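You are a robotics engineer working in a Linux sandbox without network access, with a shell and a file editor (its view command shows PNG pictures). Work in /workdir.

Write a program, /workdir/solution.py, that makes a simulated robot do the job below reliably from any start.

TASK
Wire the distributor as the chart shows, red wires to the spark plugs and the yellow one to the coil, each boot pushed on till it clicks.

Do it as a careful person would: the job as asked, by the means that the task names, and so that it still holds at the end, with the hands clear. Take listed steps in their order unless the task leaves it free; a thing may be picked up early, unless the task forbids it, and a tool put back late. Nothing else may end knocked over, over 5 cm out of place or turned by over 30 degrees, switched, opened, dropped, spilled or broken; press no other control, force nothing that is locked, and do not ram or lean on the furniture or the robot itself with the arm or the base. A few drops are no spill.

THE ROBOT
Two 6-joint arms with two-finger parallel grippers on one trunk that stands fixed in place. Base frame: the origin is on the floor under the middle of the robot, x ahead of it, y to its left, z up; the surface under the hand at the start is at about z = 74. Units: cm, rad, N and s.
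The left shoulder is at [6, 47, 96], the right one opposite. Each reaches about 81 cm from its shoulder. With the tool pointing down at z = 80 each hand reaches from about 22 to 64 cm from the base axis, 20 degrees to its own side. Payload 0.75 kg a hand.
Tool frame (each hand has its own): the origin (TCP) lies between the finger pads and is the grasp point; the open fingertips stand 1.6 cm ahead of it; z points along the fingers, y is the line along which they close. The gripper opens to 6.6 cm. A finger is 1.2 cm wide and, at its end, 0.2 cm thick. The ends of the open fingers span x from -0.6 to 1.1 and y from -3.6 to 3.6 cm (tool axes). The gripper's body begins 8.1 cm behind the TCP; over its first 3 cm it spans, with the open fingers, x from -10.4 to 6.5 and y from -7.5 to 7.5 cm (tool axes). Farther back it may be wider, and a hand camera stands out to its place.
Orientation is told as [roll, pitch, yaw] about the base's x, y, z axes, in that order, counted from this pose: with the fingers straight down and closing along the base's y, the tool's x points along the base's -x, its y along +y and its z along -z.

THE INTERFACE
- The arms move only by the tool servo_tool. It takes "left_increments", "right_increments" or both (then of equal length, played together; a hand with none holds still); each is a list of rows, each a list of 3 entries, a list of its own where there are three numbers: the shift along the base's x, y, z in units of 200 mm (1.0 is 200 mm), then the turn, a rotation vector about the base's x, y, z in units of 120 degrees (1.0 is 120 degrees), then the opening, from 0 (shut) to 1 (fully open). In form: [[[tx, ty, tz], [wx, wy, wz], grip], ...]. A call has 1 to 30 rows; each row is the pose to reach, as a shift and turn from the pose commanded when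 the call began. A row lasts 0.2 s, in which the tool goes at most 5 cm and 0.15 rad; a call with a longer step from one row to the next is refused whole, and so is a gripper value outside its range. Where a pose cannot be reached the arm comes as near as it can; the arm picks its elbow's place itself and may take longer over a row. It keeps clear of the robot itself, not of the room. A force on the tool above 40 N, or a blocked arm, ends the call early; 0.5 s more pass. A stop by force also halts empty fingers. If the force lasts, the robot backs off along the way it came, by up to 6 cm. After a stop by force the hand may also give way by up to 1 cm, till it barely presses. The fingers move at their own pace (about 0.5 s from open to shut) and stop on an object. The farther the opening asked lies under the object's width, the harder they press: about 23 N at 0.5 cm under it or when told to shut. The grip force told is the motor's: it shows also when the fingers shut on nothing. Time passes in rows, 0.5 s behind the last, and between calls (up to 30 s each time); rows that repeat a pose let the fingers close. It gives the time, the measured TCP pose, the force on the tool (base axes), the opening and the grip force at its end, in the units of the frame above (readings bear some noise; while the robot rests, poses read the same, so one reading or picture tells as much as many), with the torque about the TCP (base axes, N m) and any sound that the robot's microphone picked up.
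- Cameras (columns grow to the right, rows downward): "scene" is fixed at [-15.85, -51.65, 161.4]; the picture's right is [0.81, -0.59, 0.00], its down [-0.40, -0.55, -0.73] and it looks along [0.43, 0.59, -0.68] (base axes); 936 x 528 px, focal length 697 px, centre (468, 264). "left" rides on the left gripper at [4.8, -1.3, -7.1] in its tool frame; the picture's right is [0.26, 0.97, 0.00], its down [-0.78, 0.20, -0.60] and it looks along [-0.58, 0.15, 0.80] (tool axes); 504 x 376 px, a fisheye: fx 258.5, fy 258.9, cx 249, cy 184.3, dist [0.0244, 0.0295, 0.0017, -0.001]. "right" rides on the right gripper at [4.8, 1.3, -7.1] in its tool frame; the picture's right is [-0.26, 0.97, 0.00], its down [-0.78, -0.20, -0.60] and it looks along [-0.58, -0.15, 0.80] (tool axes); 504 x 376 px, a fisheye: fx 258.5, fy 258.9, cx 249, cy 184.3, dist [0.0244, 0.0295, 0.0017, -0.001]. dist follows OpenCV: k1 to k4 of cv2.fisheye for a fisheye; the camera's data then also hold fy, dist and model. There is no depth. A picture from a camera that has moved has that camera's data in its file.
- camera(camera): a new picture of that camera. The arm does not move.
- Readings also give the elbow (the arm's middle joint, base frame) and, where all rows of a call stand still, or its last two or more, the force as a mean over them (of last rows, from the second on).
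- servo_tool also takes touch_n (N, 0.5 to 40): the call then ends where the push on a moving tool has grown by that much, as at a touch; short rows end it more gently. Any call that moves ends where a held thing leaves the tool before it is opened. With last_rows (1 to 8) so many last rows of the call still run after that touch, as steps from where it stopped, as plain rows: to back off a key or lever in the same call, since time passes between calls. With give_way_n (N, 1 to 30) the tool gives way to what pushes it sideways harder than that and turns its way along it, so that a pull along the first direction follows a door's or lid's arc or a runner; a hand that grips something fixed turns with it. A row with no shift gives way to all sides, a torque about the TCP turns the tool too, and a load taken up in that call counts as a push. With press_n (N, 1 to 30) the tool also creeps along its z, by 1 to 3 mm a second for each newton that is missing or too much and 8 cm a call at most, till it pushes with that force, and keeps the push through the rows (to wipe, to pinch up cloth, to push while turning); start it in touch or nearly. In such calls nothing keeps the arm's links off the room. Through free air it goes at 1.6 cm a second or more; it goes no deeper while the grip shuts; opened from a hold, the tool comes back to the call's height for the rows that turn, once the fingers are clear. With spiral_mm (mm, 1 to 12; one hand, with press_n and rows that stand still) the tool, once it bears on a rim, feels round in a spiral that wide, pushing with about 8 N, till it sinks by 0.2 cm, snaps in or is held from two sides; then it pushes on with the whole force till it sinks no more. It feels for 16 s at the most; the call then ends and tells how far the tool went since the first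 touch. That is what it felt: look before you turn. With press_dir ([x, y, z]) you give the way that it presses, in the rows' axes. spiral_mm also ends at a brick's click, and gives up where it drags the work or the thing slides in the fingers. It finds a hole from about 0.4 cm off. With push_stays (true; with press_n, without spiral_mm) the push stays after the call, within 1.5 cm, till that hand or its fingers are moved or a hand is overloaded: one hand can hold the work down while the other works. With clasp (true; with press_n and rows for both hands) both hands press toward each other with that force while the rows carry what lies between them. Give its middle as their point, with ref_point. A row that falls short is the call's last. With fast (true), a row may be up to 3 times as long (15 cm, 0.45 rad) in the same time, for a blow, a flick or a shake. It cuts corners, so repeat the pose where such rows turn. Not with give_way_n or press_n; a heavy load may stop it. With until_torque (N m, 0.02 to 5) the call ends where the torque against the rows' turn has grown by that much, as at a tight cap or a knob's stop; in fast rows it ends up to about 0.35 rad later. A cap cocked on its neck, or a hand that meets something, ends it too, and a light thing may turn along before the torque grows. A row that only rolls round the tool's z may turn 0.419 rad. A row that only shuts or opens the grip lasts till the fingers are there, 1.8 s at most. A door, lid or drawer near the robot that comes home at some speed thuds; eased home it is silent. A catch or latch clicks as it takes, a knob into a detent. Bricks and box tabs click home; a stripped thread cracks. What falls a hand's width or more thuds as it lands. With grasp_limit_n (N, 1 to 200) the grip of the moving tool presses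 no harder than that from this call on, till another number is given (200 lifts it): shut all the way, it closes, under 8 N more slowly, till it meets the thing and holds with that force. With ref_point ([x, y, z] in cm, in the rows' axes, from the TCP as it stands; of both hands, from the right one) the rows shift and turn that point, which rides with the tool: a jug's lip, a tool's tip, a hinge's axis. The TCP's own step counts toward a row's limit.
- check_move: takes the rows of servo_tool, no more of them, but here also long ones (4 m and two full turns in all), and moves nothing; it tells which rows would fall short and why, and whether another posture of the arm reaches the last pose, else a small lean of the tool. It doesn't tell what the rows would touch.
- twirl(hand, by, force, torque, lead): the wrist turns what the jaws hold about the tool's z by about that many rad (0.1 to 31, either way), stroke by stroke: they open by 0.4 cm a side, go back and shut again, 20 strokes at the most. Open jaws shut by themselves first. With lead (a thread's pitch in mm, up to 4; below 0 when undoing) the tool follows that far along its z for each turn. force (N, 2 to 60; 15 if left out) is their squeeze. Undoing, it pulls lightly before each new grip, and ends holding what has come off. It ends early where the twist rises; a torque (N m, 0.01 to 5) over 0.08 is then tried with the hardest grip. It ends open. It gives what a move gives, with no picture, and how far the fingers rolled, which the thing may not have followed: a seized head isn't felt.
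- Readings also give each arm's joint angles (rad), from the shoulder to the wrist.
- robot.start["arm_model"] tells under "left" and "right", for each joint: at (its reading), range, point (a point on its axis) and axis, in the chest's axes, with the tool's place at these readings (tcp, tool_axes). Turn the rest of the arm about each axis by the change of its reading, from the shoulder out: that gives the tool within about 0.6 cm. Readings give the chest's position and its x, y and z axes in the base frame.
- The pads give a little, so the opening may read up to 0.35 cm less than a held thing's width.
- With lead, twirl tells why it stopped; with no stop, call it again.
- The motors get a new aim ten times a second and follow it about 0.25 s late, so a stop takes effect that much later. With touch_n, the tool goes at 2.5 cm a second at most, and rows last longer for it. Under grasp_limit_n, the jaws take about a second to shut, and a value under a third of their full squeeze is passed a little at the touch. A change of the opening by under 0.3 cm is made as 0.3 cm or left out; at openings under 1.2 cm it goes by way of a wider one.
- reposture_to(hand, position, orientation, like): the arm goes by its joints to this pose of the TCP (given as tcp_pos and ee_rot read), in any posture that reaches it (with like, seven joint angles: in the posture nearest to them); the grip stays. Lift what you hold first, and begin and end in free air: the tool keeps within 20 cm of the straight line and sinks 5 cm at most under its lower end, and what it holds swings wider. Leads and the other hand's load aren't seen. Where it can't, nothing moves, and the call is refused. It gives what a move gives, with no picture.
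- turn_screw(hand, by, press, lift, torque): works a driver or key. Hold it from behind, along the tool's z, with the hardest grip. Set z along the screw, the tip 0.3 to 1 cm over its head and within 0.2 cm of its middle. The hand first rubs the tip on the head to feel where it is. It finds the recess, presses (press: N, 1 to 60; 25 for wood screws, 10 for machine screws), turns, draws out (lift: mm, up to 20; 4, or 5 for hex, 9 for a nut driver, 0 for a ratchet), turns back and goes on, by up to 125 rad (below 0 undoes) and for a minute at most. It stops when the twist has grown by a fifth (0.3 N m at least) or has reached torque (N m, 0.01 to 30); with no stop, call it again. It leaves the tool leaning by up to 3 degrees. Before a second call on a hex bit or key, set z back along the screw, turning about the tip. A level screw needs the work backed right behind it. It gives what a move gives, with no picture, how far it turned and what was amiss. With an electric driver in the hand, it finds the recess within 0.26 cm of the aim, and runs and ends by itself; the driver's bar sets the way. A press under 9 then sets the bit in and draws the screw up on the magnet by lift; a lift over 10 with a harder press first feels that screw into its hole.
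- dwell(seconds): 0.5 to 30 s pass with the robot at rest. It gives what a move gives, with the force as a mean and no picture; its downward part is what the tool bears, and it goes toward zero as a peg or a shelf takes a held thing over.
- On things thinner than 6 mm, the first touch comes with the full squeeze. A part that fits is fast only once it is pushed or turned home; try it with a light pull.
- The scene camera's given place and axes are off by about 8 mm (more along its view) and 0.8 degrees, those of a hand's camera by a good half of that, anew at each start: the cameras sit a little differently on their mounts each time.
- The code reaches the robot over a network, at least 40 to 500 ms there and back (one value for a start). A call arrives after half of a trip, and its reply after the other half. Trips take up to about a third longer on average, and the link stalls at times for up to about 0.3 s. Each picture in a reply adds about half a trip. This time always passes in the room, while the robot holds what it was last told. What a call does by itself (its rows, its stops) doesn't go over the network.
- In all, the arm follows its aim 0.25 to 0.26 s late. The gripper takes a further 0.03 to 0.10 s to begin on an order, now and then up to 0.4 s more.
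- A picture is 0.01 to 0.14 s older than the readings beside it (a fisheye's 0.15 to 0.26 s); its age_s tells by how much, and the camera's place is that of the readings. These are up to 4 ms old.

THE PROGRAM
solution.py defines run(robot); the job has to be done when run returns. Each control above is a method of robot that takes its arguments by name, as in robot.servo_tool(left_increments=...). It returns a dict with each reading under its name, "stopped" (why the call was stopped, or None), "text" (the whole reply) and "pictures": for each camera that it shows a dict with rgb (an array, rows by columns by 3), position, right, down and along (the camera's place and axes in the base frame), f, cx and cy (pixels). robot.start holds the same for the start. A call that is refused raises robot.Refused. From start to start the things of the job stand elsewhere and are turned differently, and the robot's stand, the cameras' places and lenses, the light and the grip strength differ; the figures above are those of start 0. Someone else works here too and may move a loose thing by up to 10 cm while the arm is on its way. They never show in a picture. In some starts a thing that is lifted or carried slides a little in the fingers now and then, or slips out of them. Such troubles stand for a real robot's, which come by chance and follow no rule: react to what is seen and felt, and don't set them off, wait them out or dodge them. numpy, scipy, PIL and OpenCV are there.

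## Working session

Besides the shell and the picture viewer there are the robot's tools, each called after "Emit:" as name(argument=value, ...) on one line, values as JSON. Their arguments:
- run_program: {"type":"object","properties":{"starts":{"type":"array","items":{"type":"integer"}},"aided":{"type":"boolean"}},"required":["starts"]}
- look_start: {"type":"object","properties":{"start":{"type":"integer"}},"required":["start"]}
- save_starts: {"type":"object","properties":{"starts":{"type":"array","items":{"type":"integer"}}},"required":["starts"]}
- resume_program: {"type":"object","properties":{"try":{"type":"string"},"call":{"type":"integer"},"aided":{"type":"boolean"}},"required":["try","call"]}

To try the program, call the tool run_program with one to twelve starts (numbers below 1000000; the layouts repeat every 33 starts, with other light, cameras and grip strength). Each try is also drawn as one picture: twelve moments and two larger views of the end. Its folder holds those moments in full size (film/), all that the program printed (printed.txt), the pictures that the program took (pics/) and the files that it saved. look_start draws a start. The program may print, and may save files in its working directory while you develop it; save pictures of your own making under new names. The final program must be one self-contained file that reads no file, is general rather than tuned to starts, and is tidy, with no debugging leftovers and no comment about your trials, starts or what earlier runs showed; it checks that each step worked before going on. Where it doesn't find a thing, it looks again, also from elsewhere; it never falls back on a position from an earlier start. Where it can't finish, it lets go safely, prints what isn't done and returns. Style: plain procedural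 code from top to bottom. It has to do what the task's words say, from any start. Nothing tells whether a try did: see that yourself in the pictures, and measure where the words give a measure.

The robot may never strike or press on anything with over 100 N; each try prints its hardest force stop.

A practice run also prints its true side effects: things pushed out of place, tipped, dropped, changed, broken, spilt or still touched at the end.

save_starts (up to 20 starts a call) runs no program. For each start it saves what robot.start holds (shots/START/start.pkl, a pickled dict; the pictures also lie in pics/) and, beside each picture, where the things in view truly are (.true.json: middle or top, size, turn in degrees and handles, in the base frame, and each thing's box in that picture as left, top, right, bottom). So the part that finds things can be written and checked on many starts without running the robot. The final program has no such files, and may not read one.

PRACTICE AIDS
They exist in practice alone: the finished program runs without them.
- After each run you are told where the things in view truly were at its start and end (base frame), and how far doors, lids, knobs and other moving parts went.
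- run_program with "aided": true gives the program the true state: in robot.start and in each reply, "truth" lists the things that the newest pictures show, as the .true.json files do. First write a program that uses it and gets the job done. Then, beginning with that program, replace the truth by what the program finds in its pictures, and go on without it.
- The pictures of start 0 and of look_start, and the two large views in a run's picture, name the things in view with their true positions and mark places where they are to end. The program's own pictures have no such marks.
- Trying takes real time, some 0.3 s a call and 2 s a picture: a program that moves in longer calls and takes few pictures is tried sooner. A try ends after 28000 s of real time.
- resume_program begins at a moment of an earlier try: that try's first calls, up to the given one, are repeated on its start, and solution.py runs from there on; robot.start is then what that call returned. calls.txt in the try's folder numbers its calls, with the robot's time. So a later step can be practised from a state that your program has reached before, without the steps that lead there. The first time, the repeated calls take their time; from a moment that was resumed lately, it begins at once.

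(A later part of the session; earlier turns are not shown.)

```bash
cd /workdir; cat src/p1.py src/p2.py
```

```text
"""Wires the distributor: four red plug wires and the yellow coil wire.

A wire is picked off the table by one boot, which is pushed onto its tower.
The other boot then hangs in the air; it is taken there and pushed onto its
spark plug or the coil.  The outline of the engine in the hand cameras
calibrates the arms and guides each boot onto its post.

Units are cm and rad.  A pose is a 4 x 4 matrix.  A boot's frame has its origin
in the mouth, z toward the cable and x to the side to which the cable falls.
The engine's frame has its origin on the table under the distributor, x toward
the plugs and y toward plug 1.
"""
from itertools import product

import cv2
import numpy as np
from scipy.spatial.transform import Rotation

cv2.setNumThreads(1)

# The wiring chart: colour, tower, where that wire goes, and on which side to look for a wire first.
WIRES = [("red", "tower 3", "plug 3", "left"), ("red", "tower 4", "plug 4", "right"),
         ("yellow", "centre tower", "coil", "right"), ("red", "tower 2", "plug 2", "left"),
         ("red", "tower 1", "plug 1", "left")]

# ------------------------------------------------------------------ geometry

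UP = np.array([0.0, 0.0, 1.0])


def length(v):
    return np.linalg.norm(v, axis=-1)


def unit(v):
    return v / (length(v)[..., None] + 1e-12)


def wrap(angle):
    return (angle + np.pi) % (2 * np.pi) - np.pi


def heading_of(v):
    return np.arctan2(v[..., 1], v[..., 0])


def level(angle):
    return np.stack([np.cos(angle), np.sin(angle), 0 * angle], -1)


def about(axis, angle):
    """Rotation matrices about the x, y or z axis (0, 1, 2)."""
    j, k = (axis + 1) % 3, (axis + 2) % 3
    R = np.zeros(np.shape(angle) + (3, 3))
    R[..., axis, axis] = 1
    R[..., j, j] = R[..., k, k] = np.cos(angle)
    R[..., k, j] = np.sin(angle)
    R[..., j, k] = -np.sin(angle)
    return R


def pose(R, p):
    T = np.zeros(np.broadcast_shapes(np.shape(R)[:-2], np.shape(p)[:-1]) + (4, 4))
    T[..., :3, :3], T[..., :3, 3], T[..., 3, 3] = R, p, 1
    return T


def shift(v):
    return pose(np.eye(3), v)


def invert(T):
    return np.linalg.inv(T)


def place(T, points):
    return points @ np.swapaxes(T[..., :3, :3], -1, -2) + T[..., None, :3, 3]


def nudge(v):
    """The pose for a rotation vector followed by a shift (six numbers)."""
    v = np.array(v, float)
    return pose(Rotation.from_rotvec(v[..., :3]).as_matrix(), v[..., 3:])


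def nudge_of(T):
    return np.concatenate([Rotation.from_matrix(T[..., :3, :3]).as_rotvec(), T[..., :3, 3]], -1)


def boot_pose(middle, axis, bow=(0.36, 0.48, 0.8)):
    axis = unit(axis)
    side = unit(np.cross(axis, bow))
    return pose(np.stack([np.cross(side, axis), side, axis], -1), middle - BOOT_LENGTH / 2 * axis)


def middle_of(boot):
    return boot[..., :3, 3] + BOOT_LENGTH / 2 * boot[..., :3, 2]


def tool_axes(heading, pitch):
    """Fingers swung from straight down toward the heading, the camera below them."""
    return about(2, np.asarray(heading)) @ about(1, np.pi - np.asarray(pitch))


# ---------------------------------------------------------------------- arms

HANDS = ("left", "right")
SIDE = {"left": 1, "right": -1}
JOINTS = [0, 1, 3, 4, 5, 6]
SENSE = {"left": np.array([-1, 1, 1, -1, 1, -1]), "right": np.ones(6)}
UPPER_ARM, FOREARM, HAND, ARM_BEND = 30.585, 30.0, 19.98, 0.1961
JOINT_LOW = np.array([-2.0, -1.6, 0.42, -2.9, 0.2, -2.95])
JOINT_HIGH = np.array([2.0, 1.16, 2.95, 2.9, 2.12, 2.95])
STIFFNESS = 100 * np.array([200, 200, 300, 150, 150, 150])  # N cm/rad
FRICTION = 1e-3 * np.array([2.1, 5.7, 5.8, 0.9, 3.0, 2.2])
SAG = 1e-3 * np.array([0, 0.48, 0.19, 0.78, 0.38, 0])  # for each cm of lever
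LOAD_FRICTION = 1e-3 * np.array([0, 0.27, 0.02, 0.28, 0.03, 0])


def forward(arm, joints):
    a = np.moveaxis(joints, -1, 0)
    upper = about(2, a[0]) @ about(1, a[1] + ARM_BEND)
    fore = about(2, a[0]) @ about(1, a[1] + a[2])
    R = fore @ about(2, a[3]) @ about(1, a[4]) @ about(2, a[5])
    return pose(R, arm["shoulder"] + UPPER_ARM * upper[..., 2] + FOREARM * fore[..., 2] + HAND * R[..., 2])


def inverse(arm, T):
    """Joint angles with the elbow up and the wrist bent forward."""
    wrist = T[..., :3, 3] - HAND * T[..., :3, 2] - arm["shoulder"]
    out, far, azimuth = length(wrist[..., :2]), length(wrist), heading_of(wrist)
    cosine = (UPPER_ARM ** 2 + far ** 2 - FOREARM ** 2) / (2 * UPPER_ARM * far)
    upper = np.arctan2(out, wrist[..., 2]) - np.arccos(np.clip(cosine, -1, 1))
    fore = np.arctan2(out - UPPER_ARM * np.sin(upper), wrist[..., 2] - UPPER_ARM * np.cos(upper))
    W = about(1, -fore) @ about(2, -azimuth) @ T[..., :3, :3]
    return np.stack([azimuth, upper - ARM_BEND, fore - upper + ARM_BEND, heading_of(W[..., 2]),
                     np.arccos(np.clip(W[..., 2, 2], -1, 1)), np.arctan2(W[..., 2, 1], -W[..., 2, 0])], -1)


def joint_room(joints):
    return np.minimum(joints - JOINT_LOW, JOINT_HIGH - joints).min(-1)


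def levers(arm, joints, depth):
    """How fast a point on the tool's axis rises as each joint turns."""
    heights = (forward(arm, joints + 1e-4 * np.eye(7, 6)) @ [0, 0, depth, 1])[:, 2]
    return (heights[:6] - heights[6]) / 1e-4


def slack(arm, joints):
    """Where weight and friction leave each joint against its command, going forward and going back."""
    lever = levers(arm, joints, -HAND / 2)
    return -SAG * lever + np.outer([-1, 1], FRICTION + LOAD_FRICTION * np.abs(lever))


# -------------------------------------------------------------------- shapes

TABLE = 74.0
FINGER = np.array([(-7.0, 2.8, 3.4), (-4.0, 2.05, 2.1), (-1.0, 1.3, 1.0), (1.6, 0.6, 0.25)])  # z, half width, thickness
BOOT_LENGTH = 4.2
BOOT_PROFILE = [(0.0, 0.8), (0.12, 0.9), (2.8, 0.88), (3.5, 0.56), (BOOT_LENGTH, 0.47)]
POSTS = {
    "tower 1": (-2.6, 2.6, 10.8), "tower 2": (-2.6, -2.6, 10.8),
    "tower 3": (2.6, 2.6, 10.8), "tower 4": (2.6, -2.6, 10.8),
    "centre tower": (0.0, 0.0, 12.0), "coil": (-0.5, -12.5, 11.75),
    "plug 1": (11.18, 12.0, 9.4), "plug 2": (11.18, 4.0, 9.4),
    "plug 3": (11.18, -4.0, 9.4), "plug 4": (11.18, -12.0, 9.4),
}
# log brightness, log red/green and log blue/green of each material; then their spreads
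LOOKS = {
    "none": (0, 0, 0, 9, 9, 9),
    "table": (0, 0, 0, 0.5, 0.1, 0.1),
    "wood": (-0.1, 0.27, -0.4, 0.5, 0.1, 0.17),
    "metal": (0, 0.02, -0.03, 0.6, 0.1, 0.12),
    "black": (-1.4, 0, 0, 0.45, 0.18, 0.18),
    "blue": (-0.3, -0.5, 0.5, 0.5, 0.22, 0.2),
    "white": (0.45, 0.02, -0.06, 0.35, 0.1, 0.12),
    "maroon": (-0.5, 0.65, -0.1, 0.5, 0.25, 0.13),
    "brass": (0, 0.22, -0.8, 0.6, 0.17, 0.4),
    "steel": (-0.1, 0, 0, 0.6, 0.13, 0.15),
    "rubber": (-0.3, 0.7, -0.7, 0.8, 0.7, 0.7),
}
MATERIALS = list(LOOKS)
LOOK = np.array(list(LOOKS.values()), np.float32)


def shape_of(cones, boxes=()):
    """Cones are (start, end, radius, radius, material), boxes (low, high, material)."""
    start, end, r0, r1 = (np.array([c[k] for c in cones], float) for k in range(4))
    low, high = (np.array([b[k] for b in boxes], float).reshape(-1, 3) for k in range(2))
    return {"start": start, "axis": unit(end - start), "long": length(end - start), "r0": r0, "r1": r1,
            "low": low, "high": high,
            "material": np.array([MATERIALS.index(part[-1]) for part in [*cones, *boxes]])}


def column(x, y, profile, material):
    return [((x, y, z0), (x, y, z1), r0, r1, material) for (z0, r0), (z1, r1) in zip(profile, profile[1:])]


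def peg(x, y, z0, z1, radius, material):
    return column(x, y, [(z0, radius), (z1, radius)], material)


def engine_shape():
    boxes = [((-6.15, -17.87, 0), (21.34, 17.87, 1.95), "wood"),
             ((8.37, -16.6, 1.95), (20.83, 16.6, 7.83), "metal"),
             ((14.64, -16.25, 7.83), (20.55, 16.25, 8.42), "black"),
             ((15.95, -14.72, 8.42), (19.37, 14.72, 11.9), "blue"),
             ((14.95, -14.72, 8.72), (20.37, 14.72, 10.9), "blue"),
             ((15.95, -15.72, 8.72), (19.37, 15.72, 10.9), "blue"),
             ((-4.28, -0.1, 10.04), (-2.65, 1.53, 10.06), "white")]
    cones = [((0, 5.85, 5.1), (0, 7.0, 5.1), 1.71, 1.71, "brass")]
    for x, y in ((15.95, -14.72), (19.37, 14.72)):
        cones += [((x, -14.72, 10.9), (x, 14.72, 10.9), 1, 1, "blue"),
                  ((15.95, y, 10.9), (19.37, y, 10.9), 1, 1, "blue")]
        cones += peg(x, y, 8.72, 10.9, 1, "blue") + peg(x, -y, 8.72, 10.9, 1, "blue")
    cones += peg(17.7, 8.03, 11.9, 12.63, 1.57, "black")
    cones += column(0, 0, [(1.95, 2), (5, 2), (5.01, 3.3), (7, 4.8)], "steel")
    cones += column(0, 0, [(7, 4.95), (7.8, 4.98), (10.04, 4.62)], "maroon")
    cones += peg(-0.5, -12.5, 1.95, 9.93, 2.66, "black") + peg(-0.5, -12.5, 2.93, 4.8, 2.76, "steel")
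    cones += peg(-0.5, -12.5, 9.93, 10.35, 2.46, "maroon")
    for name, (x, y, z) in POSTS.items():
        plug = name.startswith("plug")
        cones += peg(x, y, 7.83, z, 0.81, "steel") if plug else peg(x, y, 10.04, z, 0.87, "maroon")
        cones += column(x, y, [(z, 0.52), (z + 1.05, 0.52), (z + 1.48, 0.27)], "white" if plug else "maroon")
        cones += peg(x, y, z + 1.48, z + 2, 0.27, "brass")
        if plug:
            boxes.append(((9.23, y + 1.55, 7.83), (11.36, y + 3.69, 7.85), "white"))
            cones.append(((8.34, y, 4.62), (8.37, y, 4.62), 1.46, 1.46, "black"))
    return shape_of(cones, boxes)


ENGINE = engine_shape()
BOOT = shape_of(column(0, 0, BOOT_PROFILE, "rubber"))


def cast(shape, eye, rays):
    """Distance and material of what each ray meets first."""
    w = eye - shape["start"]
    wz, dz, dw = (w * shape["axis"]).sum(1), rays @ shape["axis"].T, rays @ w.T
    slope = (shape["r1"] - shape["r0"]) / shape["long"]
    radius, w2 = shape["r0"] + slope * wz, (w * w).sum(1)
    a, b, c = 1 - dz * dz * (1 + slope * slope), dw - dz * (wz + slope * radius), w2 - wz * wz - radius * radius
    with np.errstate(all="ignore"):
        t = (-b - np.sqrt(b * b - a * c)) / a
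        z = wz + t * dz
        hits = np.where((z >= 0) & (z <= shape["long"]) & (t > 0), t, np.inf)
        for z, r in ((0, shape["r0"]), (shape["long"], shape["r1"])):
            t = (z - wz) / dz
            hits = np.where((t > 0) & (t < hits) & (w2 + 2 * t * dw + t * t - z * z < r * r), t, hits)
        t0, t1 = (shape["low"] - eye) / rays[:, None], (shape["high"] - eye) / rays[:, None]
        enter, leave = np.minimum(t0, t1).max(2), np.maximum(t0, t1).min(2)
        hits = np.c_[hits, np.where((enter < leave) & (enter > 0), enter, np.inf)]
        far, material = hits.min(1), shape["material"][hits.argmin(1)]
        t = -eye[2] / rays[:, 2]
        ground = eye + rays * t[:, None]
    table = (shape is ENGINE) & (t > 0) & (np.abs(ground[:, 0] - 9) < 18) & (np.abs(ground[:, 1]) < 30)
    return np.where(np.isinf(far) & table, t, far), np.where(np.isinf(far), table, material)


def outline(shape, eye, spacing):
    """Points and tangents on all edges and contours, an angle of `spacing` apart."""
    points, tangents = [], []

    def spread(size, where):
        n = int(np.clip(round(size / length(where - eye) / spacing), 1, 60))
        return (np.arange(n)[:, None] + 0.5) / n

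    def line(p, q):
        t = spread(length(q - p), (p + q) / 2)
        points.append(p + t * (q - p))
        tangents.append(unit(q - p) + 0 * t)

    for start, axis, long, r0, r1 in zip(*(shape[k] for k in ("start", "axis", "long", "r0", "r1"))):
        along = (eye - start) @ axis
        out = eye - start - along * axis
        e1 = unit(out)
        e2 = np.cross(axis, e1)
        c = np.clip((r0 + (r1 - r0) / long * along) / length(out), -1, 1)
        for sign in (-1, 1):
            normal = c * e1 + sign * np.sqrt(1 - c * c) * e2
            line(start + r0 * normal, start + long * axis + r1 * normal)
        for z, r in ((0, r0), (long, r1)):
            t = 2 * np.pi * spread(2 * np.pi * r, start)
            points.append(start + z * axis + r * (np.cos(t) * e1 + np.sin(t) * e2))
            tangents.append(np.cos(t) * e2 - np.sin(t) * e1)
    for low, high in zip(shape["low"], shape["high"]):
        for k, along in enumerate(np.eye(3)):
            for corner in ((0, 0, 0), (0, 0, 1), (0, 1, 0), (0, 1, 1)):
                p = np.where(np.roll(corner, k), high, low)
                line(p, p + along * (high - low))
    return np.vstack(points), np.vstack(tangents)


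# ------------------------------------------------------------------ pictures

COLOUR_BLEED = 0.2  # pixels by which a boot seems wider than it is


def project(view, X):
    """Pixels of points in the camera's frame."""
    r = length(X[..., :2]) + 1e-9
    if view.get("model") == "fisheye":
        angle = np.arctan2(r, X[..., 2])
        scale = angle * np.polyval([*view["dist"][::-1], 1], np.minimum(angle, 1.5) ** 2) / r
    else:
        scale = 1 / np.maximum(X[..., 2], 1e-3)
    return X[..., :2] * scale[..., None] * [view["f"], view.get("fy", view["f"])] + [view["cx"], view["cy"]]


def sight(view, pixels):
    """Unit rays through pixels, in the camera's frame."""
    xy = (pixels - np.array([view["cx"], view["cy"]])) / [view["f"], view.get("fy", view["f"])]
    r = length(xy)
    angle = np.arctan(r)
    if view.get("model") == "fisheye":
        angles = np.linspace(0, 1.4, 600)
        angle = np.interp(r, angles * np.polyval([*view["dist"][::-1], 1], angles ** 2), angles)
    return np.concatenate([unit(xy) * np.sin(angle)[..., None], np.cos(angle)[..., None]], -1)


def inside(view, pixels, margin=0):
    """Whether pixels lie in the picture and not behind the fingers."""
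    within = ((pixels >= margin) & (pixels <= np.array(view["rgb"].shape[1::-1]) - 1 - margin)).all(-1)
    return within & (sample(view["fingers"], pixels) == 0)


def sample(image, pixels):
    flat = pixels.reshape(-1, pixels.shape[-2], 2).astype(np.float32)
    values = cv2.remap(image, flat, None, cv2.INTER_LINEAR, borderMode=cv2.BORDER_REPLICATE)
    return values.reshape(pixels.shape[:-1] + image.shape[2:])


def develop(picture):
    """Adds a white-balanced copy and the images that tell the materials apart."""
    view = dict(picture)
    smooth = cv2.GaussianBlur(view["rgb"].astype(np.float32), (0, 0), 0.6)
    some = smooth[::3, ::3].reshape(-1, 3)
    grey = some[(some.max(1) < 1.3 * some.min(1)) & (some.min(1) > 60) & (some.max(1) < 245)]
    if len(grey) < 50:
        grey = np.full((1, 3), 140, np.float32)
    red, green, blue = cv2.split(smooth / np.median(grey / grey.mean(1, keepdims=True), 0) + 8)
    look = np.log(cv2.merge([(red + green + blue) / 3 / float(np.median(grey) + 8), red / green, blue / green]))
    view.update(smooth=smooth, look=look, fingers=np.zeros(red.shape, np.uint8))
    view["red"] = np.log(red / np.maximum(green, blue)) + np.minimum(look[..., 2] + 0.25, 0)
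    washed_out = np.clip(smooth[..., 1] / 30 - 4.6, 1.7, 3.2)
    view["yellow"] = np.minimum(washed_out * (-look[..., 2] - 1.5 * np.abs(look[..., 1] - 0.03)), 1.3)
    view["reported"] = pose(Rotation.from_matrix(np.transpose([view[k] for k in ("right", "down", "along")]))
                            .as_matrix(), view["position"])
    return view


def visible_edges(shape, view, T):
    """The points where materials meet, for a shape at pose T in the camera's frame."""
    eye = invert(T)[:3, 3]
    points, tangents = outline(shape, eye, (4 if shape is ENGINE else 1.5) / view["f"])
    X = place(T, points)
    pixels = project(view, X)
    along = project(view, place(T, points + 0.01 * tangents)) - pixels
    normals = unit(along[:, ::-1] * [1, -1])
    keep = np.flatnonzero((unit(X)[:, 2] > 0.3) & inside(view, pixels, 4)
                          & (length(along) * length(X) > 0.002 * view["f"]))

    def beside(step):
        return cast(shape, eye, sight(view, pixels[keep] + step * normals[keep]) @ T[:3, :3])

    (far_a, a), (far_b, b) = beside(-0.15), beside(0.15)
    seen = (a != b) & (np.minimum(far_a, far_b) > length(X[keep]) - 0.3)
    keep, a, b = keep[seen], a[seen], b[seen]
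    wide = (beside(-1.6)[1] == a) & (beside(1.6)[1] == b)
    keep, a, b = keep[wide], a[wide], b[wide]
    flip = np.where(a < b, -1, 1)[:, None]
    return points[keep], normals[keep] * flip, np.maximum(a, b), np.minimum(a, b)


def match_edges(view, edges, T, reach, colour):
    """The real edge along each normal, within `reach` pixels, and how sure it is."""
    points, normals, a, b = edges
    pixels = project(view, place(T, points))
    steps = np.arange(-reach - 2.5, reach + 2.6, 0.5)
    lines = pixels[:, None] + steps[:, None] * normals[:, None]
    if colour:
        hue = sample(view[colour], lines)
        inner, outer = hue[:, 2:-8], hue[:, 8:-2]
        fit = np.clip((inner - 0.4) / 0.3, 0, 1) * np.clip((inner - outer - 0.08) / 0.3, 0, 1)
    else:
        look = sample(view["look"], lines)
        inner, outer = look[:, 2:-8], look[:, 8:-2]

        def like(values, material):
            return np.exp(-0.12 * (((values - LOOK[material, None, :3]) / LOOK[material, None, 3:]) ** 2).sum(-1))

        right, swapped = like(inner, a) * like(outer, b), like(inner, b) * like(outer, a)
        fit = right * right / (right + swapped + 1e-9) * np.clip(length((outer - inner) * [2, 3, 3]), 0, 1)
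    values = sample(view["smooth"], lines)
    slope = length(values[:, 6:-4] - values[:, 4:-6])
    fit *= np.clip(slope / 10, 0, 1)
    fit[:, 1:-1] *= (slope[:, 1:-1] >= slope[:, :-2]) & (slope[:, 1:-1] > slope[:, 2:])
    steps = steps[5:-5]
    i, j = np.arange(len(points)), 1 + (fit * np.exp(-0.5 * (steps / reach) ** 2))[:, 1:-1].argmax(1)
    before, peak, after = slope[i, j - 1], slope[i, j], slope[i, j + 1]
    offset = steps[j] + 0.5 * np.clip(0.5 * (before - after) / np.minimum(before - 2 * peak + after, -1e-6), -0.5, 0.5)
    offset -= COLOUR_BLEED if colour else 0
    return pixels + offset[:, None] * normals, np.where(fit[i, j] > 0.12, fit[i, j], 0)


def edge_slopes(view, points, normals, T):
    """Pixels of the points, and how each moves along its normal when the shape is nudged."""
    pixels = project(view, place(T, points))
    moved = project(view, place(T, points[None] + 1e-3 * np.eye(3)[:, None]))
    gradient = ((moved - pixels) * normals).sum(-1).T / 1e-3
    return pixels, np.c_[np.cross(points, gradient), gradient]


def align(shape, views, poses, prior, reaches, colour=None, start=np.zeros(6)):
    """Fits a shape to the edges in some views, given its pose in each camera's frame.

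    Returns the nudge to it, that nudge's covariance, and for each view how many
    of its edge points were met and how many were looked for.
    """
    weight, change = np.linalg.inv(prior), np.array(start, float)
    edges, traced = None, None
    for reach in reaches:
        if traced is None or length((change - traced) * [10, 10, 10, 1, 1, 1]) > 0.25:
            edges, traced = [visible_edges(shape, v, T @ nudge(change)) for v, T in zip(views, poses)], change
        seen = [k for k, e in enumerate(edges) if len(e[0]) > 5]
        found = {k: match_edges(views[k], edges[k], poses[k] @ nudge(change), reach, colour) for k in seen}
        met = np.zeros(len(views), int)
        for scale in reach * np.array([0.6, 0.6, 0.3, 0.3, 0.3]):
            H, pull = weight.copy(), -weight @ change
            for k, (goals, sure) in found.items():
                points, normals = edges[k][:2]
                pixels, J = edge_slopes(views[k], place(nudge(change), points), normals, poses[k])
                miss = ((goals - pixels) * normals).sum(1)
                w = sure / (1 + (miss / scale) ** 2) ** 2 / (3 * max(scale, 0.5) ** 2)
                H, pull = H + (J.T * w) @ J, pull + (J.T * w) @ miss
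                met[k] = np.sum((sure > 0) & (np.abs(miss) < 1))
            change = nudge_of(nudge(np.linalg.solve(H, pull)) @ nudge(change))
    return change, np.linalg.inv(H), met, np.array([len(e[0]) for e in edges])


# --------------------------------------------------------------- calibration

# The unknowns: the engine's x, y, z and turn; for each arm its fixed and its wandering
# joint errors and the seat of its camera; the seat of the scene camera.
AT = {"engine": slice(0, 4), "scene": slice(40, 46),
      "left": slice(4, 10), "left drift": slice(10, 16), "left camera": slice(16, 22),
      "right": slice(22, 28), "right drift": slice(28, 34), "right camera": slice(34, 40)}
DRIFT = np.array([0.0015, 0.003, 0.003, 0.004, 0.004, 0.004])
ARM_DOUBT = np.r_[0.02, 0.02, 0.02, 0.035, 0.035, 0.035, DRIFT, 0.009, 0.009, 0.009, 0.35, 0.35, 0.55]
DOUBT = np.r_[2, 2, 0.1, 0.04, ARM_DOUBT, ARM_DOUBT, 0.016, 0.016, 0.016, 0.7, 0.7, 1.2]
SHOWY = [MATERIALS.index(name) for name in ("metal", "wood", "black", "blue", "maroon")]


def engine_pose(values):
    return pose(about(2, values[..., 3]), values[..., :3])


def post_pose(job, post):
    return engine_pose(job["values"]) @ shift(POSTS[post])


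def joint_error(values, hand):
    return values[..., AT[hand]] + values[..., AT[hand + " drift"]]


def camera_mount(job, hand, values):
    return job[hand]["mount"] @ nudge(values[..., AT[hand + " camera"]])


def camera_pose(job, view, values):
    name = view["camera"]
    if name == "scene":
        return view["reported"] @ nudge(values[..., AT[name]])
    return forward(job[name], view["joints"] + joint_error(values, name)) @ camera_mount(job, name, values)


def colour_agreement(view, usual, poses, blur):
    """How well the engine's colours suit the picture at poses near the usual one."""
    eye = invert(usual)[:3, 3]
    rays = unit(np.random.default_rng(0).uniform([-9, -21, 0], [24, 21, 13], (2500, 3)) - eye)
    far, material = cast(ENGINE, eye, rays)
    material[np.isin(material, [MATERIALS.index(name) for name in ("table", "white", "steel")])] = SHOWY[0]
    chosen = np.concatenate([np.flatnonzero(material == m)[:n] for m, n in zip(SHOWY, (60, 60, 20, 90, 60))])
    points = (eye + rays[chosen] * far[chosen, None]).astype(np.float32)
    like = {m: np.exp(-0.5 * (((view["look"] - LOOK[m, :3]) / LOOK[m, 3:]) ** 2).sum(-1)) for m in SHOWY}
    total = sum(like.values()) + 1e-3
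    score = 0
    for m in set(material[chosen]):
        pixels = project(view, place(poses, points[material[chosen] == m]))
        values = sample(cv2.GaussianBlur(like[m] / total, (0, 0), blur), pixels)
        score = score + np.where(inside(view, pixels), values, 0.1).sum(-1)
    return score / max(len(chosen), 1) + np.zeros(len(poses))


def grid(*axes):
    return np.stack(np.meshgrid(*axes, indexing="ij"), -1).reshape(-1, len(axes))


def search_engine(job, view):
    """Finds the engine anywhere in front of the robot by its colours."""
    best, world = np.array([38, 6, TABLE, 0]), invert(camera_pose(job, view, job["values"]))
    for reach, step, blur in (((18, 24, 0.3), (2, 2, 0.15), 4), ((2.4, 2.4, 0.12), (0.6, 0.6, 0.03), 1.5)):
        x, y, turn = (np.arange(-r, r + 1e-6, s) for r, s in zip(reach, step))
        trials = best + grid(x, y, [0], turn)
        best = trials[colour_agreement(view, world @ engine_pose(best), world @ engine_pose(trials), blur).argmax()]
    job["values"][AT["engine"]] = best


def calibrate(job, view):
    """Tracks the engine in a view and corrects the unknowns by it (a Kalman step)."""
    trials = job["values"] + np.vstack([0 * DOUBT, 1e-4 * np.eye(len(DOUBT))])
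    poses = invert(camera_pose(job, view, trials)) @ engine_pose(trials)
    T, J = poses[0], nudge_of(invert(poses[0]) @ poses[1:]).T / 1e-4
    jitter = nudge_of(invert(T) @ nudge(1e-4 * np.eye(6)) @ T).T / 1e-4 * [0.001, 0.001, 0.001, 0.03, 0.03, 0.03]
    prior = J @ job["doubt"] @ J.T + jitter @ jitter.T
    points, normals = visible_edges(ENGINE, view, T)[:2]
    if len(points) < 150:
        return False
    slopes = edge_slopes(view, points, normals, T)[1]
    blur = np.percentile(np.sqrt(((slopes @ prior) * slopes).sum(1)), 80)
    start = np.zeros(6)
    if blur > 5:
        spin = np.linspace(-2.6, 2.6, 15) * blur / view["f"]
        turned = nudge(grid(spin, spin, [0], [0], [0], [0])) @ T
        start = nudge_of(invert(T) @ turned[colour_agreement(view, T, turned, 2).argmax()])
    reaches = [r for r in (10, 8, 5) if r < 3 * blur + 2] + [3, 2]
    change, left, met, sought = align(ENGINE, [view], [T], prior, reaches, start=start)
    weight = np.linalg.inv(prior)
    note("track", view["camera"], "blur %.1f" % blur, met, sought, "chi2 %.1f" % (change @ weight @ change))  # dev
    if met[0] < max(70, (0.4 if blur > 5 else 0.2) * sought[0]) or change @ weight @ change > 100:
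        return False
    gain = job["doubt"] @ J.T @ weight
    job["values"] = job["values"] + gain @ change
    job["doubt"] = job["doubt"] - gain @ (prior - left) @ gain.T
    return True


def let_drift(job, hand, travel):
    """The wandering part of the joint errors is forgotten as the joints travel."""
    keep = np.ones(len(DOUBT))
    keep[AT[hand + " drift"]] = np.exp(-travel / 0.6 - 0.02)
    job["values"] = job["values"] * keep
    job["doubt"] = job["doubt"] * np.outer(keep, keep) + np.diag((1 - keep ** 2) * DOUBT ** 2)


def view_of(job, camera, picture):
    view = develop(picture)
    view["camera"] = camera
    if camera in HANDS:
        arm = job[camera]
        view["joints"] = inverse(arm, view["reported"] @ invert(arm["mount"]))
        let_drift(job, camera, length(view["joints"] - arm["seen at"]))
        arm["seen at"] = view["joints"]
        to_camera = invert(camera_mount(job, camera, job["values"]))
        for side in (-1, 1):
            corners = [(0.2 + x * half, side * (arm["width"] / 2 + y * thick), z)
                       for z, half, thick in FINGER for x in (-1, 1) for y in (0, 1)]
            pixels = project(view, place(to_camera, np.array(corners)))
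            cv2.fillConvexPoly(view["fingers"], cv2.convexHull(pixels.astype(np.int32)), 1)
    return view


def new_job(robot):
    start = robot.start
    job = {"robot": robot, "values": 0 * DOUBT, "doubt": np.diag(DOUBT ** 2), "seated": {}, "pops": 0}
    for hand in HANDS:
        arm = {"shoulder": np.add(start["chest position"], start["arm_model"][hand]["point"][1]),
               "joints": SENSE[hand] * np.array(start[hand + "_joint angles"])[JOINTS],
               "grip": 1.0, "width": start[hand + "_width"]}
        arm["seen at"], arm["aim"] = arm["joints"], arm["joints"] - slack(arm, arm["joints"]).mean(0)
        arm["mount"] = invert(forward(arm, arm["joints"])) @ develop(start["pictures"][hand])["reported"]
        job[hand] = arm
    return job
```

```bash
cd /workdir; cat src/p3.py src/p4.py
```

```text
# ----------------------------------------------------------------- clearance

# Upright prisms: middle x and y, half sizes, rounding, height over the table.
FIXTURES = [(7.6, 0, 13.75, 17.9, 0, 1.95), (14.6, 0, 6.25, 16.6, 0, 7.85), (17.65, 0, 2.5, 15.7, 0.4, 11.9),
            (17.7, 8, 0, 0, 1.6, 12.65), (0, 0, 0, 0, 5, 10.05), (0, 6, 1.5, 0.8, 0.2, 6.8),
            (-0.5, -12.5, 0, 0, 2.75, 10.35), (40, 32, 13, 32, 0, 29), (0, 90, 90, 30, 0, 90)]
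ROBOT_STAND = [(-20, 0, 38, 80, 0, 10), (6, 47, 0, 0, 10.5, 16), (6, -47, 0, 0, 10.5, 16)]
FULL_WIDTH = 6.6
GRAZE = 0.3  # how much nearer the hand may come to the table than to other things
CABLE_LENGTH = 26
HANG = 23  # how far from its post a wire's free boot hangs
HANGING = np.array([(3, 7.5), (8, 7), (13, 5), (18, 1), (HANG, -4)])  # that cable: how far out, how far up


def prism_distance(points, prisms):
    prisms = np.array(prisms, np.float32)
    x, y, z = np.moveaxis(points.astype(np.float32), -1, 0)[..., None]
    dx, dy = np.abs(x - prisms[:, 0]) - prisms[:, 2], np.abs(y - prisms[:, 1]) - prisms[:, 3]
    side = np.hypot(np.maximum(dx, 0), np.maximum(dy, 0)) + np.minimum(np.maximum(dx, dy), 0) - prisms[:, 4]
    top = z - prisms[:, 5]
    return (np.hypot(np.maximum(side, 0), np.maximum(top, 0)) + np.minimum(np.maximum(side, top), 0)).min(-1)


def solids(job, without=None):
    """Prisms for the engine, the chart, the wall, the posts and the boots on them."""
    prisms = list(FIXTURES)
    for name, (x, y, z) in POSTS.items():
        if name in job["seated"] and name != without:
            prisms += [(x, y, 0, 0, 0.9, z + 3.3), (x, y, 0, 0, 0.45, z + 6)]
        elif name != without:
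            prisms += [(x, y, 0, 0, 0.87, z), (x, y, 0, 0, 0.45, z + 2)]
    return prisms


def cables(job, without=None):
    """Prisms under the arches that the cables of the seated boots make."""
    columns = [(0, 0, 0, 0)]
    for _, *ends, _ in WIRES:
        on = [post for post in ends if post in job["seated"] and without not in ends]
        if len(on) == 2:
            a, b = np.array([POSTS[post] for post in on])
            turn = np.linspace(0.4, np.pi - 0.4, 8)[:, None]
            rise = BOOT_LENGTH + (14.6 - length(b - a) / 3) * np.sin(turn) ** 0.6
            columns += list(np.c_[a + (b - a) * np.sin(turn / 2) ** 2 + rise * UP, 0.5 + np.sin(turn) ** 2])
        elif on:
            out = level(job["seated"][on[0]])
            columns += [(*(POSTS[on[0]] + far * out + rise * UP), 1) for far, rise in HANGING[:-1]]
    return [(x, y, 0, 0, radius, z) for x, y, z, radius in columns]


def dangling(boot):
    """Points of the cable that hangs from a boot in the air."""
    out = level(heading_of(boot[..., :3, 2] + 0.23 * boot[..., :3, 0]))[..., None, :]
    far, rise = HANGING.T[..., None]
    droop = 0.6 * far * np.arccos(np.clip(boot[..., 2, 2], -1, 1))[..., None, None]
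    return boot[..., None, :3, 3] + far * out + (rise - droop) * UP


def tether(boot, other):
    """Points of the cable between two boots."""
    t, swell = np.linspace(0, 1, 21)[:, None], np.arange(0.5, 2.2, 0.1)[:, None, None]
    tails = [end[:3, 3] + BOOT_LENGTH * end[:3, 2] for end in (boot, other)]
    curves = tails[0] + t * t * (3 - 2 * t) * (tails[1] - tails[0])
    curves = curves + 3 * t * (1 - t) * swell * (10 * (1 - t) * boot[:3, 2] + 7 * t * other[:3, 2])
    return curves[np.abs(length(np.diff(curves, axis=1)).sum(1) - CABLE_LENGTH).argmin()]


def snag(job, boots):
    """How far the cable that dangles from a boot comes within 3 cm of something."""
    points = np.maximum(place(invert(engine_pose(job["values"])), dangling(boots)), [-99, -99, 0.5])
    return np.maximum(3 - prism_distance(points, solids(job) + cables(job)), 0).max(-1)


def hand_balls(hand, width, held=None):
    """Balls (x, y, z, radius) that cover the gripper and the boot that it holds."""
    balls = [(x, y, -9.8, 2.8) for x in (-1.7, 1.7) for y in (-6, -2, 2, 6)]
    balls += [(5.5, -1.5 * SIDE[hand], -8.1, 2.2), (-8.2, 0, -12.4, 4), (-3, 0, -14, 5), (0, 0, -20, 5.5)]
    for z in (1.4, 0.5, -0.8, -2.4, -4.2, -6.2):
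        half, radius = np.interp(z, FINGER[:, 0], FINGER[:, 1]), np.interp(z, FINGER[:, 0], FINGER[:, 2]) / 2
        balls += [(0.2 + x * (half - radius), y * (width / 2 + radius), z, radius) for x in (-1, 1) for y in (-1, 1)]
    if held is not None:
        balls += [(*(held @ [0, 0, z, 1])[:3], 0.9) for z in (0.6, 2, 3.4)]
    return np.array(balls)


def clearance(job, poses, balls, prisms):
    """The gap between the hand at each pose and the prisms, the table or the robot's stand."""
    to_engine, flat, gaps = invert(engine_pose(job["values"])), poses.reshape(-1, 4, 4), []
    for first in range(0, len(flat), 200):
        points = place(flat[first:first + 200], balls[:, :3])
        local = place(to_engine, points)
        gap = np.minimum(prism_distance(local, prisms), prism_distance(points - TABLE * UP, ROBOT_STAND))
        gaps.append((np.minimum(gap, local[..., 2] + GRAZE) - balls[:, 3]).min(-1))
    return np.concatenate(gaps).reshape(poses.shape[:-2])


# -------------------------------------------------------------------- motion

GAZE = 0.25


def tool_pose(job, hand, joints=None):
    """Where the tool truly is at these joint readings."""
    arm = job[hand]
    return forward(arm, (arm["joints"] if joints is None else joints) + joint_error(job["values"], hand))


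def joints_for(job, hand, T):
    return inverse(job[hand], T) - joint_error(job["values"], hand)


def listen(job, reply):
    """Counts the pops of boots that come off."""
    job["pops"] += sum(line.count("pop") for line in reply["text"].splitlines() if line.startswith("heard"))
    return reply


def command(job, hand, aims, grip=None):
    """Sends commanded joint angles as rows; returns the reply, with whether they were all played."""
    arm = job[hand]
    arm["grip"] = arm["grip"] if grip is None else grip
    origin, poses = forward(arm, arm["aim"]), forward(arm, np.array(aims))
    turns = Rotation.from_matrix(poses[:, :3, :3] @ origin[:3, :3].T).as_rotvec() / np.radians(120)
    steps = (poses[:, :3, 3] - origin[:3, 3]) / 20
    rows = [[step, turn, arm["grip"]] for step, turn in zip(steps.tolist(), turns.tolist())]
    reply = listen(job, job["robot"].servo_tool(**{hand + "_increments": rows}))
    R = Rotation.from_euler("xyz", reply[hand + "_ee_rot"]).as_matrix() * [-1, 1, -1]
    arm["joints"], arm["width"] = inverse(arm, pose(R, reply[hand + "_tcp_pos"])), reply[hand + "_width"]
    played = not reply["stopped"] and "out of reach" not in reply["text"]
    if played:
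        arm["aim"] = aims[-1]
    elif "the commanded pose is now the measured one" in reply["text"]:
        arm["aim"] = arm["joints"]
    else:
        arm["aim"] = arm["joints"] - slack(arm, arm["joints"]).mean(0)
    note("  cmd", hand, len(rows), "t", reply["t"], "F", reply[hand + "_contact_force"], "w", arm["width"], reply["stopped"], "snap" * ("snap" in reply["text"]))  # dev
    return dict(reply, played=played)


def follow(job, hand, knots, grip=None, pace=1.0):
    """Moves along straight lines in joint space, making up for friction; returns whether it came to the end."""
    arm = job[hand]
    knots = np.vstack([arm["joints"], knots])
    fine = np.linspace(0, len(knots) - 1, 20 * len(knots))
    path = np.transpose([np.interp(fine, np.arange(len(knots)), joint) for joint in knots.T])
    poses = forward(arm, path)
    steps = nudge_of(invert(poses[:-1]) @ poses[1:])
    rows = np.max([length(steps[:, :3]) / 0.1, length(steps[:, 3:]) / 3.2, length(np.diff(path, axis=0)) / 0.17], 0)
    rows = np.r_[0, np.cumsum(rows)] / pace
    ticks = np.arange(np.ceil(rows[-1] + min(3, 2.5 * np.sqrt(rows[-1])) + 0.01)) + 0.5
    done = np.r_[0, np.cumsum(np.minimum(np.minimum(ticks / 2, ticks[::-1] / 4), 1))]
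    path = np.transpose([np.interp(done / done[-1] * rows[-1], rows, joint) for joint in path.T])
    aims, lag = [], arm["joints"] - arm["aim"]
    for before, joints in zip(path, path[1:]):
        lag = np.clip(lag - np.clip(25 * (joints - before), -0.02, 0.02), *slack(arm, joints))
        aims.append(joints - lag)
    aims += [aims[-1]] * (1 + (len(aims) > 6))
    for first in range(0, len(aims), 30):
        if not command(job, hand, aims[first:first + 30], grip)["played"]:
            return False
    note("   miss", forward(arm, arm["joints"])[:3, 3] - forward(arm, knots[-1])[:3, 3], "mrad", np.round(1e3 * (arm["joints"] - knots[-1])), "moved", np.round(1e3 * (knots[-1] - knots[0])), "at", knots[-1])  # dev
    arm["aim"] = arm["aim"] + 0.5 * (arm["joints"] - knots[-1])
    return True


def slide(job, hand, goal, pace):
    """Moves the tool to a pose along a straight line; returns whether nothing held it up."""
    here = tool_pose(job, hand)
    step = nudge_of(invert(here) @ goal)
    parts = np.linspace(0, 1, 2 + int(length(step[3:]) / 1.5))[1:, None]
    played = follow(job, hand, joints_for(job, hand, here @ nudge(parts * step)), pace=pace)
    return played and length((tool_pose(job, hand) - goal)[:3, 3]) < 0.6


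def travel(job, hand, goal, held=None, anchor=None):
    """Takes the open hand, or the boot that it holds, to a pose by a clear way: straight, or up and over.

    The anchor is the post on which the held boot's wire already sits.
    """
    arm = job[hand]
    here, lifts = tool_pose(job, hand), grid([0, 5, 11, 18], [0, 4, 10, 18], [0, 1])
    ends = np.stack([shift(lifts[:, :1] * UP) @ here, shift(lifts[:, 1:2] * UP) @ goal], 1)
    knots = joints_for(job, hand, ends)
    middle = tool_pose(job, hand, knots.mean(1))
    middle[:, :3, 3] = ends[:, :, :3, 3].mean(1) + 3 * UP
    middle = np.where(lifts[:, 2:] > 0, joints_for(job, hand, middle), knots.mean(1))
    knots = [arm["joints"], knots[:, 0], middle, knots[:, 1], joints_for(job, hand, goal)]
    knots = np.stack(np.broadcast_arrays(*knots), 1)
    parts = np.linspace(0, 1, 8)[1:, None]
    paths = (knots[:, :-1, None] + parts * np.diff(knots, axis=1)[:, :, None]).reshape(len(knots), -1, 6)
    poses, balls = tool_pose(job, hand, paths), hand_balls(hand, FULL_WIDTH if held is None else 2, held)
    cost = length(np.diff(poses[..., :3, 3], axis=1)).sum(1) + 8 * length(np.diff(knots, axis=1)).sum(1)
    cost += 300 * np.maximum(-joint_room(paths[:, 7:]).min(1), 0)
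    apart = [length(place(poses, balls[:, :3]) - place(end, balls[:, :3])).min(-1) for end in (here, goal)]
    for prisms, margin, weight in ((solids(job), 4, 1), (cables(job, anchor), 6, 0.5)):
        first, last = clearance(job, np.stack([here, goal]), balls, prisms)
        wanted = np.minimum(margin, np.minimum(first + 0.4 * apart[0], last + 0.4 * apart[1]))
        lack = np.maximum(wanted - clearance(job, poses, balls, prisms), 0)
        cost += weight * (20 * lack.max(1) + 3 * (lack ** 2).sum(1))
    if anchor in job["seated"]:
        tail = [0, 0, BOOT_LENGTH + 2, 1]
        taut = length(poses @ held @ tail - post_pose(job, anchor) @ tail).max(1)
        cost += 10 * np.maximum(taut - 20, 0) ** 1.5
    elif held is not None:
        ends = dangling(poses @ held)[..., -1, :]
        cost += (snag(job, poses @ held)[:, 1:] * length(np.diff(ends, axis=1))).sum(1)
    note("  route", lifts[cost.argmin()], "cost %.0f cable lack %.1f" % (cost.min(), lack[cost.argmin()].max()))  # dev
    return follow(job, hand, knots[cost.argmin(), 1:], *((1.0, 1.0) if held is None else (0.0, 0.7)))


def look(job, camera):
    """A new view, with the camera's pose as the calibration has it."""
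    view = view_of(job, camera, listen(job, job["robot"].camera(camera=camera))["pictures"][camera])
    view["tracked"] = calibrate(job, view)
    view["pose"] = camera_pose(job, view, job["values"])
    record(job, view)  # dev
    return view


def gazing(job, hand, target, distance, heading, pitch, spin=0.0):
    """Tool poses from which the camera sees a target ahead of the fingertips."""
    R = tool_axes(heading, pitch) @ about(2, np.asarray(spin)) @ about(1, np.asarray(GAZE))
    eye = target - np.asarray(distance)[..., None] * tool_axes(heading, pitch)[..., 2]
    return pose(R, eye - R @ job[hand]["mount"][:3, 3])


# --------------------------------------------------------------------- boots

BOOT_RADIUS = 0.9
FLOORS = (0.42, 0.72)  # of a wire's colour; the higher one parts it from the cap and the board
TILTS = np.radians([0, 22, 40, 56])
YELLOW_PARTS = np.array([(0, 6.4, 5.1), (-0.5, -12.5, 7.0)])  # the vacuum unit and the coil's label


def stencil(tilt):
    """Points just inside (weight > 0) and outside the silhouette of a boot tilted toward the eye."""
    canvas = np.zeros((81, 201), np.uint8)
    for z in np.arange(0, BOOT_LENGTH + 1.2, 0.05):
        radius = 20 * np.interp(z, *np.transpose(BOOT_PROFILE), right=0.3)
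        middle = (round(100 + 20 * (z - BOOT_LENGTH / 2) * np.cos(tilt)), 40)
        cv2.ellipse(canvas, middle, (round(radius * np.sin(tilt)), round(radius)), 0, 0, 360, 1, -1)
    depth = cv2.distanceTransform(canvas, cv2.DIST_L2, 5) - cv2.distanceTransform(1 - canvas, cv2.DIST_L2, 5)
    cells = grid(np.arange(2, 200, 7), np.arange(4, 80, 6))
    points, depth = (cells - [100, 40]) / 20, depth[cells[:, 1], cells[:, 0]] / 20
    inner = depth > 0.12
    outer = (depth < -0.15) & (depth > -0.6) & (points[:, 0] < (BOOT_LENGTH / 2 + 0.8) * np.cos(tilt))
    return points[inner | outer], (inner / inner.sum() - outer / outer.sum())[inner | outer]


STENCILS = [stencil(tilt) for tilt in TILTS]


def coverage(view, colour, floor=FLOORS[0]):
    """1 where the picture has a wire's colour, 0 where it has not."""
    return np.clip((view[colour] - floor) / 0.45, 0, 1)


def thick_spots(view, cover):
    """Rays through the thick parts of a coverage, each with the distance at which a boot looks so thick."""
    depth, spots = cv2.distanceTransform(np.uint8(cover > 0.6), cv2.DIST_L2, 5), []
    depth[view["fingers"] > 0] = 0
    while depth.max() >= 4 and len(spots) < 60:
        radius, pixel = depth.max(), np.array(np.unravel_index(depth.argmax(), depth.shape)[::-1])
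        cv2.circle(depth, pixel.tolist(), int(2 * radius), 0, -1)
        rays = sight(view, pixel + radius * np.array([[0, 0], [1, 0], [0, 1]]))
        spots.append((rays[0], BOOT_RADIUS / length(rays[1:] - rays[0]).mean()))
    return spots


def best_stencil(view, cover, ray, distance):
    """The silhouette that suits a blob best: its score, middle, direction and tilt."""
    right = unit(np.cross([0, 1, 0], ray))
    turn, offset, scale = grid(np.arange(0, 2 * np.pi, 0.2), [0, 0.45, 0.9, 1.35], [0.87, 1, 1.13]).T[..., None]
    along = np.cos(turn) * right + np.sin(turn) * np.cross(ray, right)
    axes = np.stack([along, np.cross(ray, along)], 1)
    best = (-1,)
    for tilt, (points, weights) in zip(TILTS, STENCILS):
        middles = scale * distance * ray + offset * np.cos(tilt) * along
        pixels = project(view, middles[:, None] + points @ axes)
        scores = np.where(inside(view, pixels), sample(cover, pixels), 0.5) @ weights
        if scores.max() > best[0]:
            best = scores.max(), middles[scores.argmax()], along[scores.argmax()], tilt
    return best


def fit_boot(view, colour, guess, turn=0.25, spread=0.5):
    """Fits a boot to its edges, from a pose in the camera's frame; returns a sighting or None.

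    A sighting has the boot's middle and axis as its state, and their covariance.
    """
    def slopes(T):
        return np.block([[np.cross(np.eye(3), middle_of(T) - T[:3, 3]).T @ T[:3, :3], T[:3, :3]],
                         [np.cross(np.eye(3), T[:3, 2]).T @ T[:3, :3], np.zeros((3, 3))]])

    distance, ray = length(middle_of(guess)), unit(middle_of(guess))
    pixel, deep = distance / view["f"], guess[:3, :3].T @ ray
    about_middle = np.eye(6)
    about_middle[3, 1], about_middle[4, 0] = -BOOT_LENGTH / 2, BOOT_LENGTH / 2
    prior = np.diag([turn, turn, 0.001, spread, spread, spread]) ** 2
    prior[3:, 3:] += np.outer(deep, deep) * (0.1 * spread * distance) ** 2
    reaches = [r for r in (14, 10, 7, 5) if r < spread / pixel] + [4, 3, 2, 2]
    change, doubt, met, sought = align(BOOT, [view], [guess], about_middle @ prior @ about_middle.T, reaches, colour)
    if met[0] < max(10, 0.4 * sought[0]):
        return None
    T, ray = view["pose"] @ guess @ nudge(change), view["pose"][:3, :3] @ ray
    doubt = slopes(T) @ doubt @ slopes(T).T + np.diag([0.1, 0.1, 0.1, 0.03, 0.03, 0.03]) ** 2
    doubt += np.kron(np.diag([0.35 * pixel * distance, 0.1 + pixel]) ** 2, np.outer(ray, ray))
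    return {"state": np.r_[middle_of(T), T[:3, 2]], "doubt": doubt, "fit": met[0] / sought[0],
            "view": view, "colour": colour}


def sightings(job, view, colour):
    """For each blob that looks like a boot, what it may be: tilted toward the eye or away."""
    eye, found, kept = view["pose"][:3, 3], [], []
    parts = place(engine_pose(job["values"]), YELLOW_PARTS) - eye
    for floor, least in zip(FLOORS, (0.62, 0.78)):
        cover = coverage(view, colour, floor)
        for ray, distance in thick_spots(view, cover):
            way = view["pose"][:3, :3] @ ray
            if (eye + 0.75 * distance * way)[2] < TABLE or not 6 < distance < 48:
                continue
            if colour == "yellow" and np.any((length(np.cross(parts, way)) < 3.2) & (length(parts) < 1.6 * distance)):
                continue
            score, middle, along, tilt = best_stencil(view, cover, ray, distance)
            if score < 0.68:
                continue
            axes = [np.cos(t) * along + np.sin(t) * ray for t in (tilt + 0.1, -tilt - 0.1)]
            fits = [fit_boot(view, colour, boot_pose(middle, axis)) for axis in axes]
            fits = sorted((s for s in fits if s and possible(job, s)), key=lambda s: -s["fit"])
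            if fits and fits[0]["fit"] > least:
                found.append(fits)
    for fits in sorted(found, key=lambda fits: -fits[0]["fit"]):
        offset = fits[0]["state"][:3] - eye
        if all(length(np.cross(offset, unit(other[0]["state"][:3] - eye))) > 1 for other in kept):
            kept.append(fits)
    return kept


def refits(view, boot):
    """Fits of a boot in a new view, begun from the poses that an earlier sighting leaves open."""
    middle, axis = np.split(boot["state"], 2)
    ray = unit(middle - boot["view"]["pose"][:3, 3])
    deep = 1.2 * ray * np.sqrt(ray @ boot["doubt"][:3, :3] @ ray)
    guesses = [boot_pose(middle + k * deep, axis - flip * (axis @ ray) * ray) for k in (0, -1, 1) for flip in (0, 2)]
    fits = [fit_boot(view, boot["colour"], invert(view["pose"]) @ guess) for guess in guesses]
    return [s for s in fits if s and s["fit"] > 0.72]


def possible(job, boot):
    """Whether a boot could be there: over the table and outside the engine."""
    middle, give = boot["state"][:3], 2.5 * np.sqrt(np.trace(boot["doubt"][:3, :3]))
    local = place(invert(engine_pose(job["values"])), middle[None])
    return middle[2] > TABLE + 0.9 - give and prism_distance(local, FIXTURES)[0] > 0.7 - min(give, 1)


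def corrected(boot, rows, values, noise):
    """A sighting with a measurement of some rows of its state added, and that one's surprise."""
    miss, weight = values - boot["state"][rows], np.linalg.inv(boot["doubt"][np.ix_(rows, rows)] + noise)
    gain = boot["doubt"][:, rows] @ weight
    doubt = boot["doubt"] - gain @ boot["doubt"][rows]
    return dict(boot, state=boot["state"] + gain @ miss, doubt=doubt), miss @ weight @ miss


def merged(new, old):
    noise = old["doubt"] + np.diag([0.25, 0.25, 0.25, 0.05, 0.05, 0.05]) ** 2
    return corrected(new, list(range(6)), old["state"], noise)


def laid_down(boot):
    """The sighting as a boot that lies on the table, and how surprising that is."""
    return corrected(boot, [2, 5], np.array([TABLE + BOOT_RADIUS, 0]), np.diag([0.3, 0.04]) ** 2)


def trace_cable(boot, reach):
    """Points of the cable that leaves a lying boot, as far as it can be followed."""
    view = boot["view"]
    cover, to_camera = np.clip(view[boot["colour"]], 0, 1), invert(view["pose"])
    point, heading = boot["state"][:3] + 2.3 * boot["state"][3:], heading_of(boot["state"][3:])
    points, bends = [point], np.linspace(-0.45, 0.45, 13)
    for step in range(reach):
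        point = np.r_[point[:2], TABLE + max(0.35, 0.8 - 0.1 * step)]
        ahead = point + level(heading + bends)[:, None] * np.linspace(0.4, 2.4, 6)[:, None]
        scores = sample(cover, project(view, place(to_camera, ahead))).mean(1) - 0.3 * bends ** 2
        if scores.max() < 0.25:
            break
        heading += bends[scores.argmax()]
        point = point + level(heading)
        points.append(point)
    return np.array(points)
```

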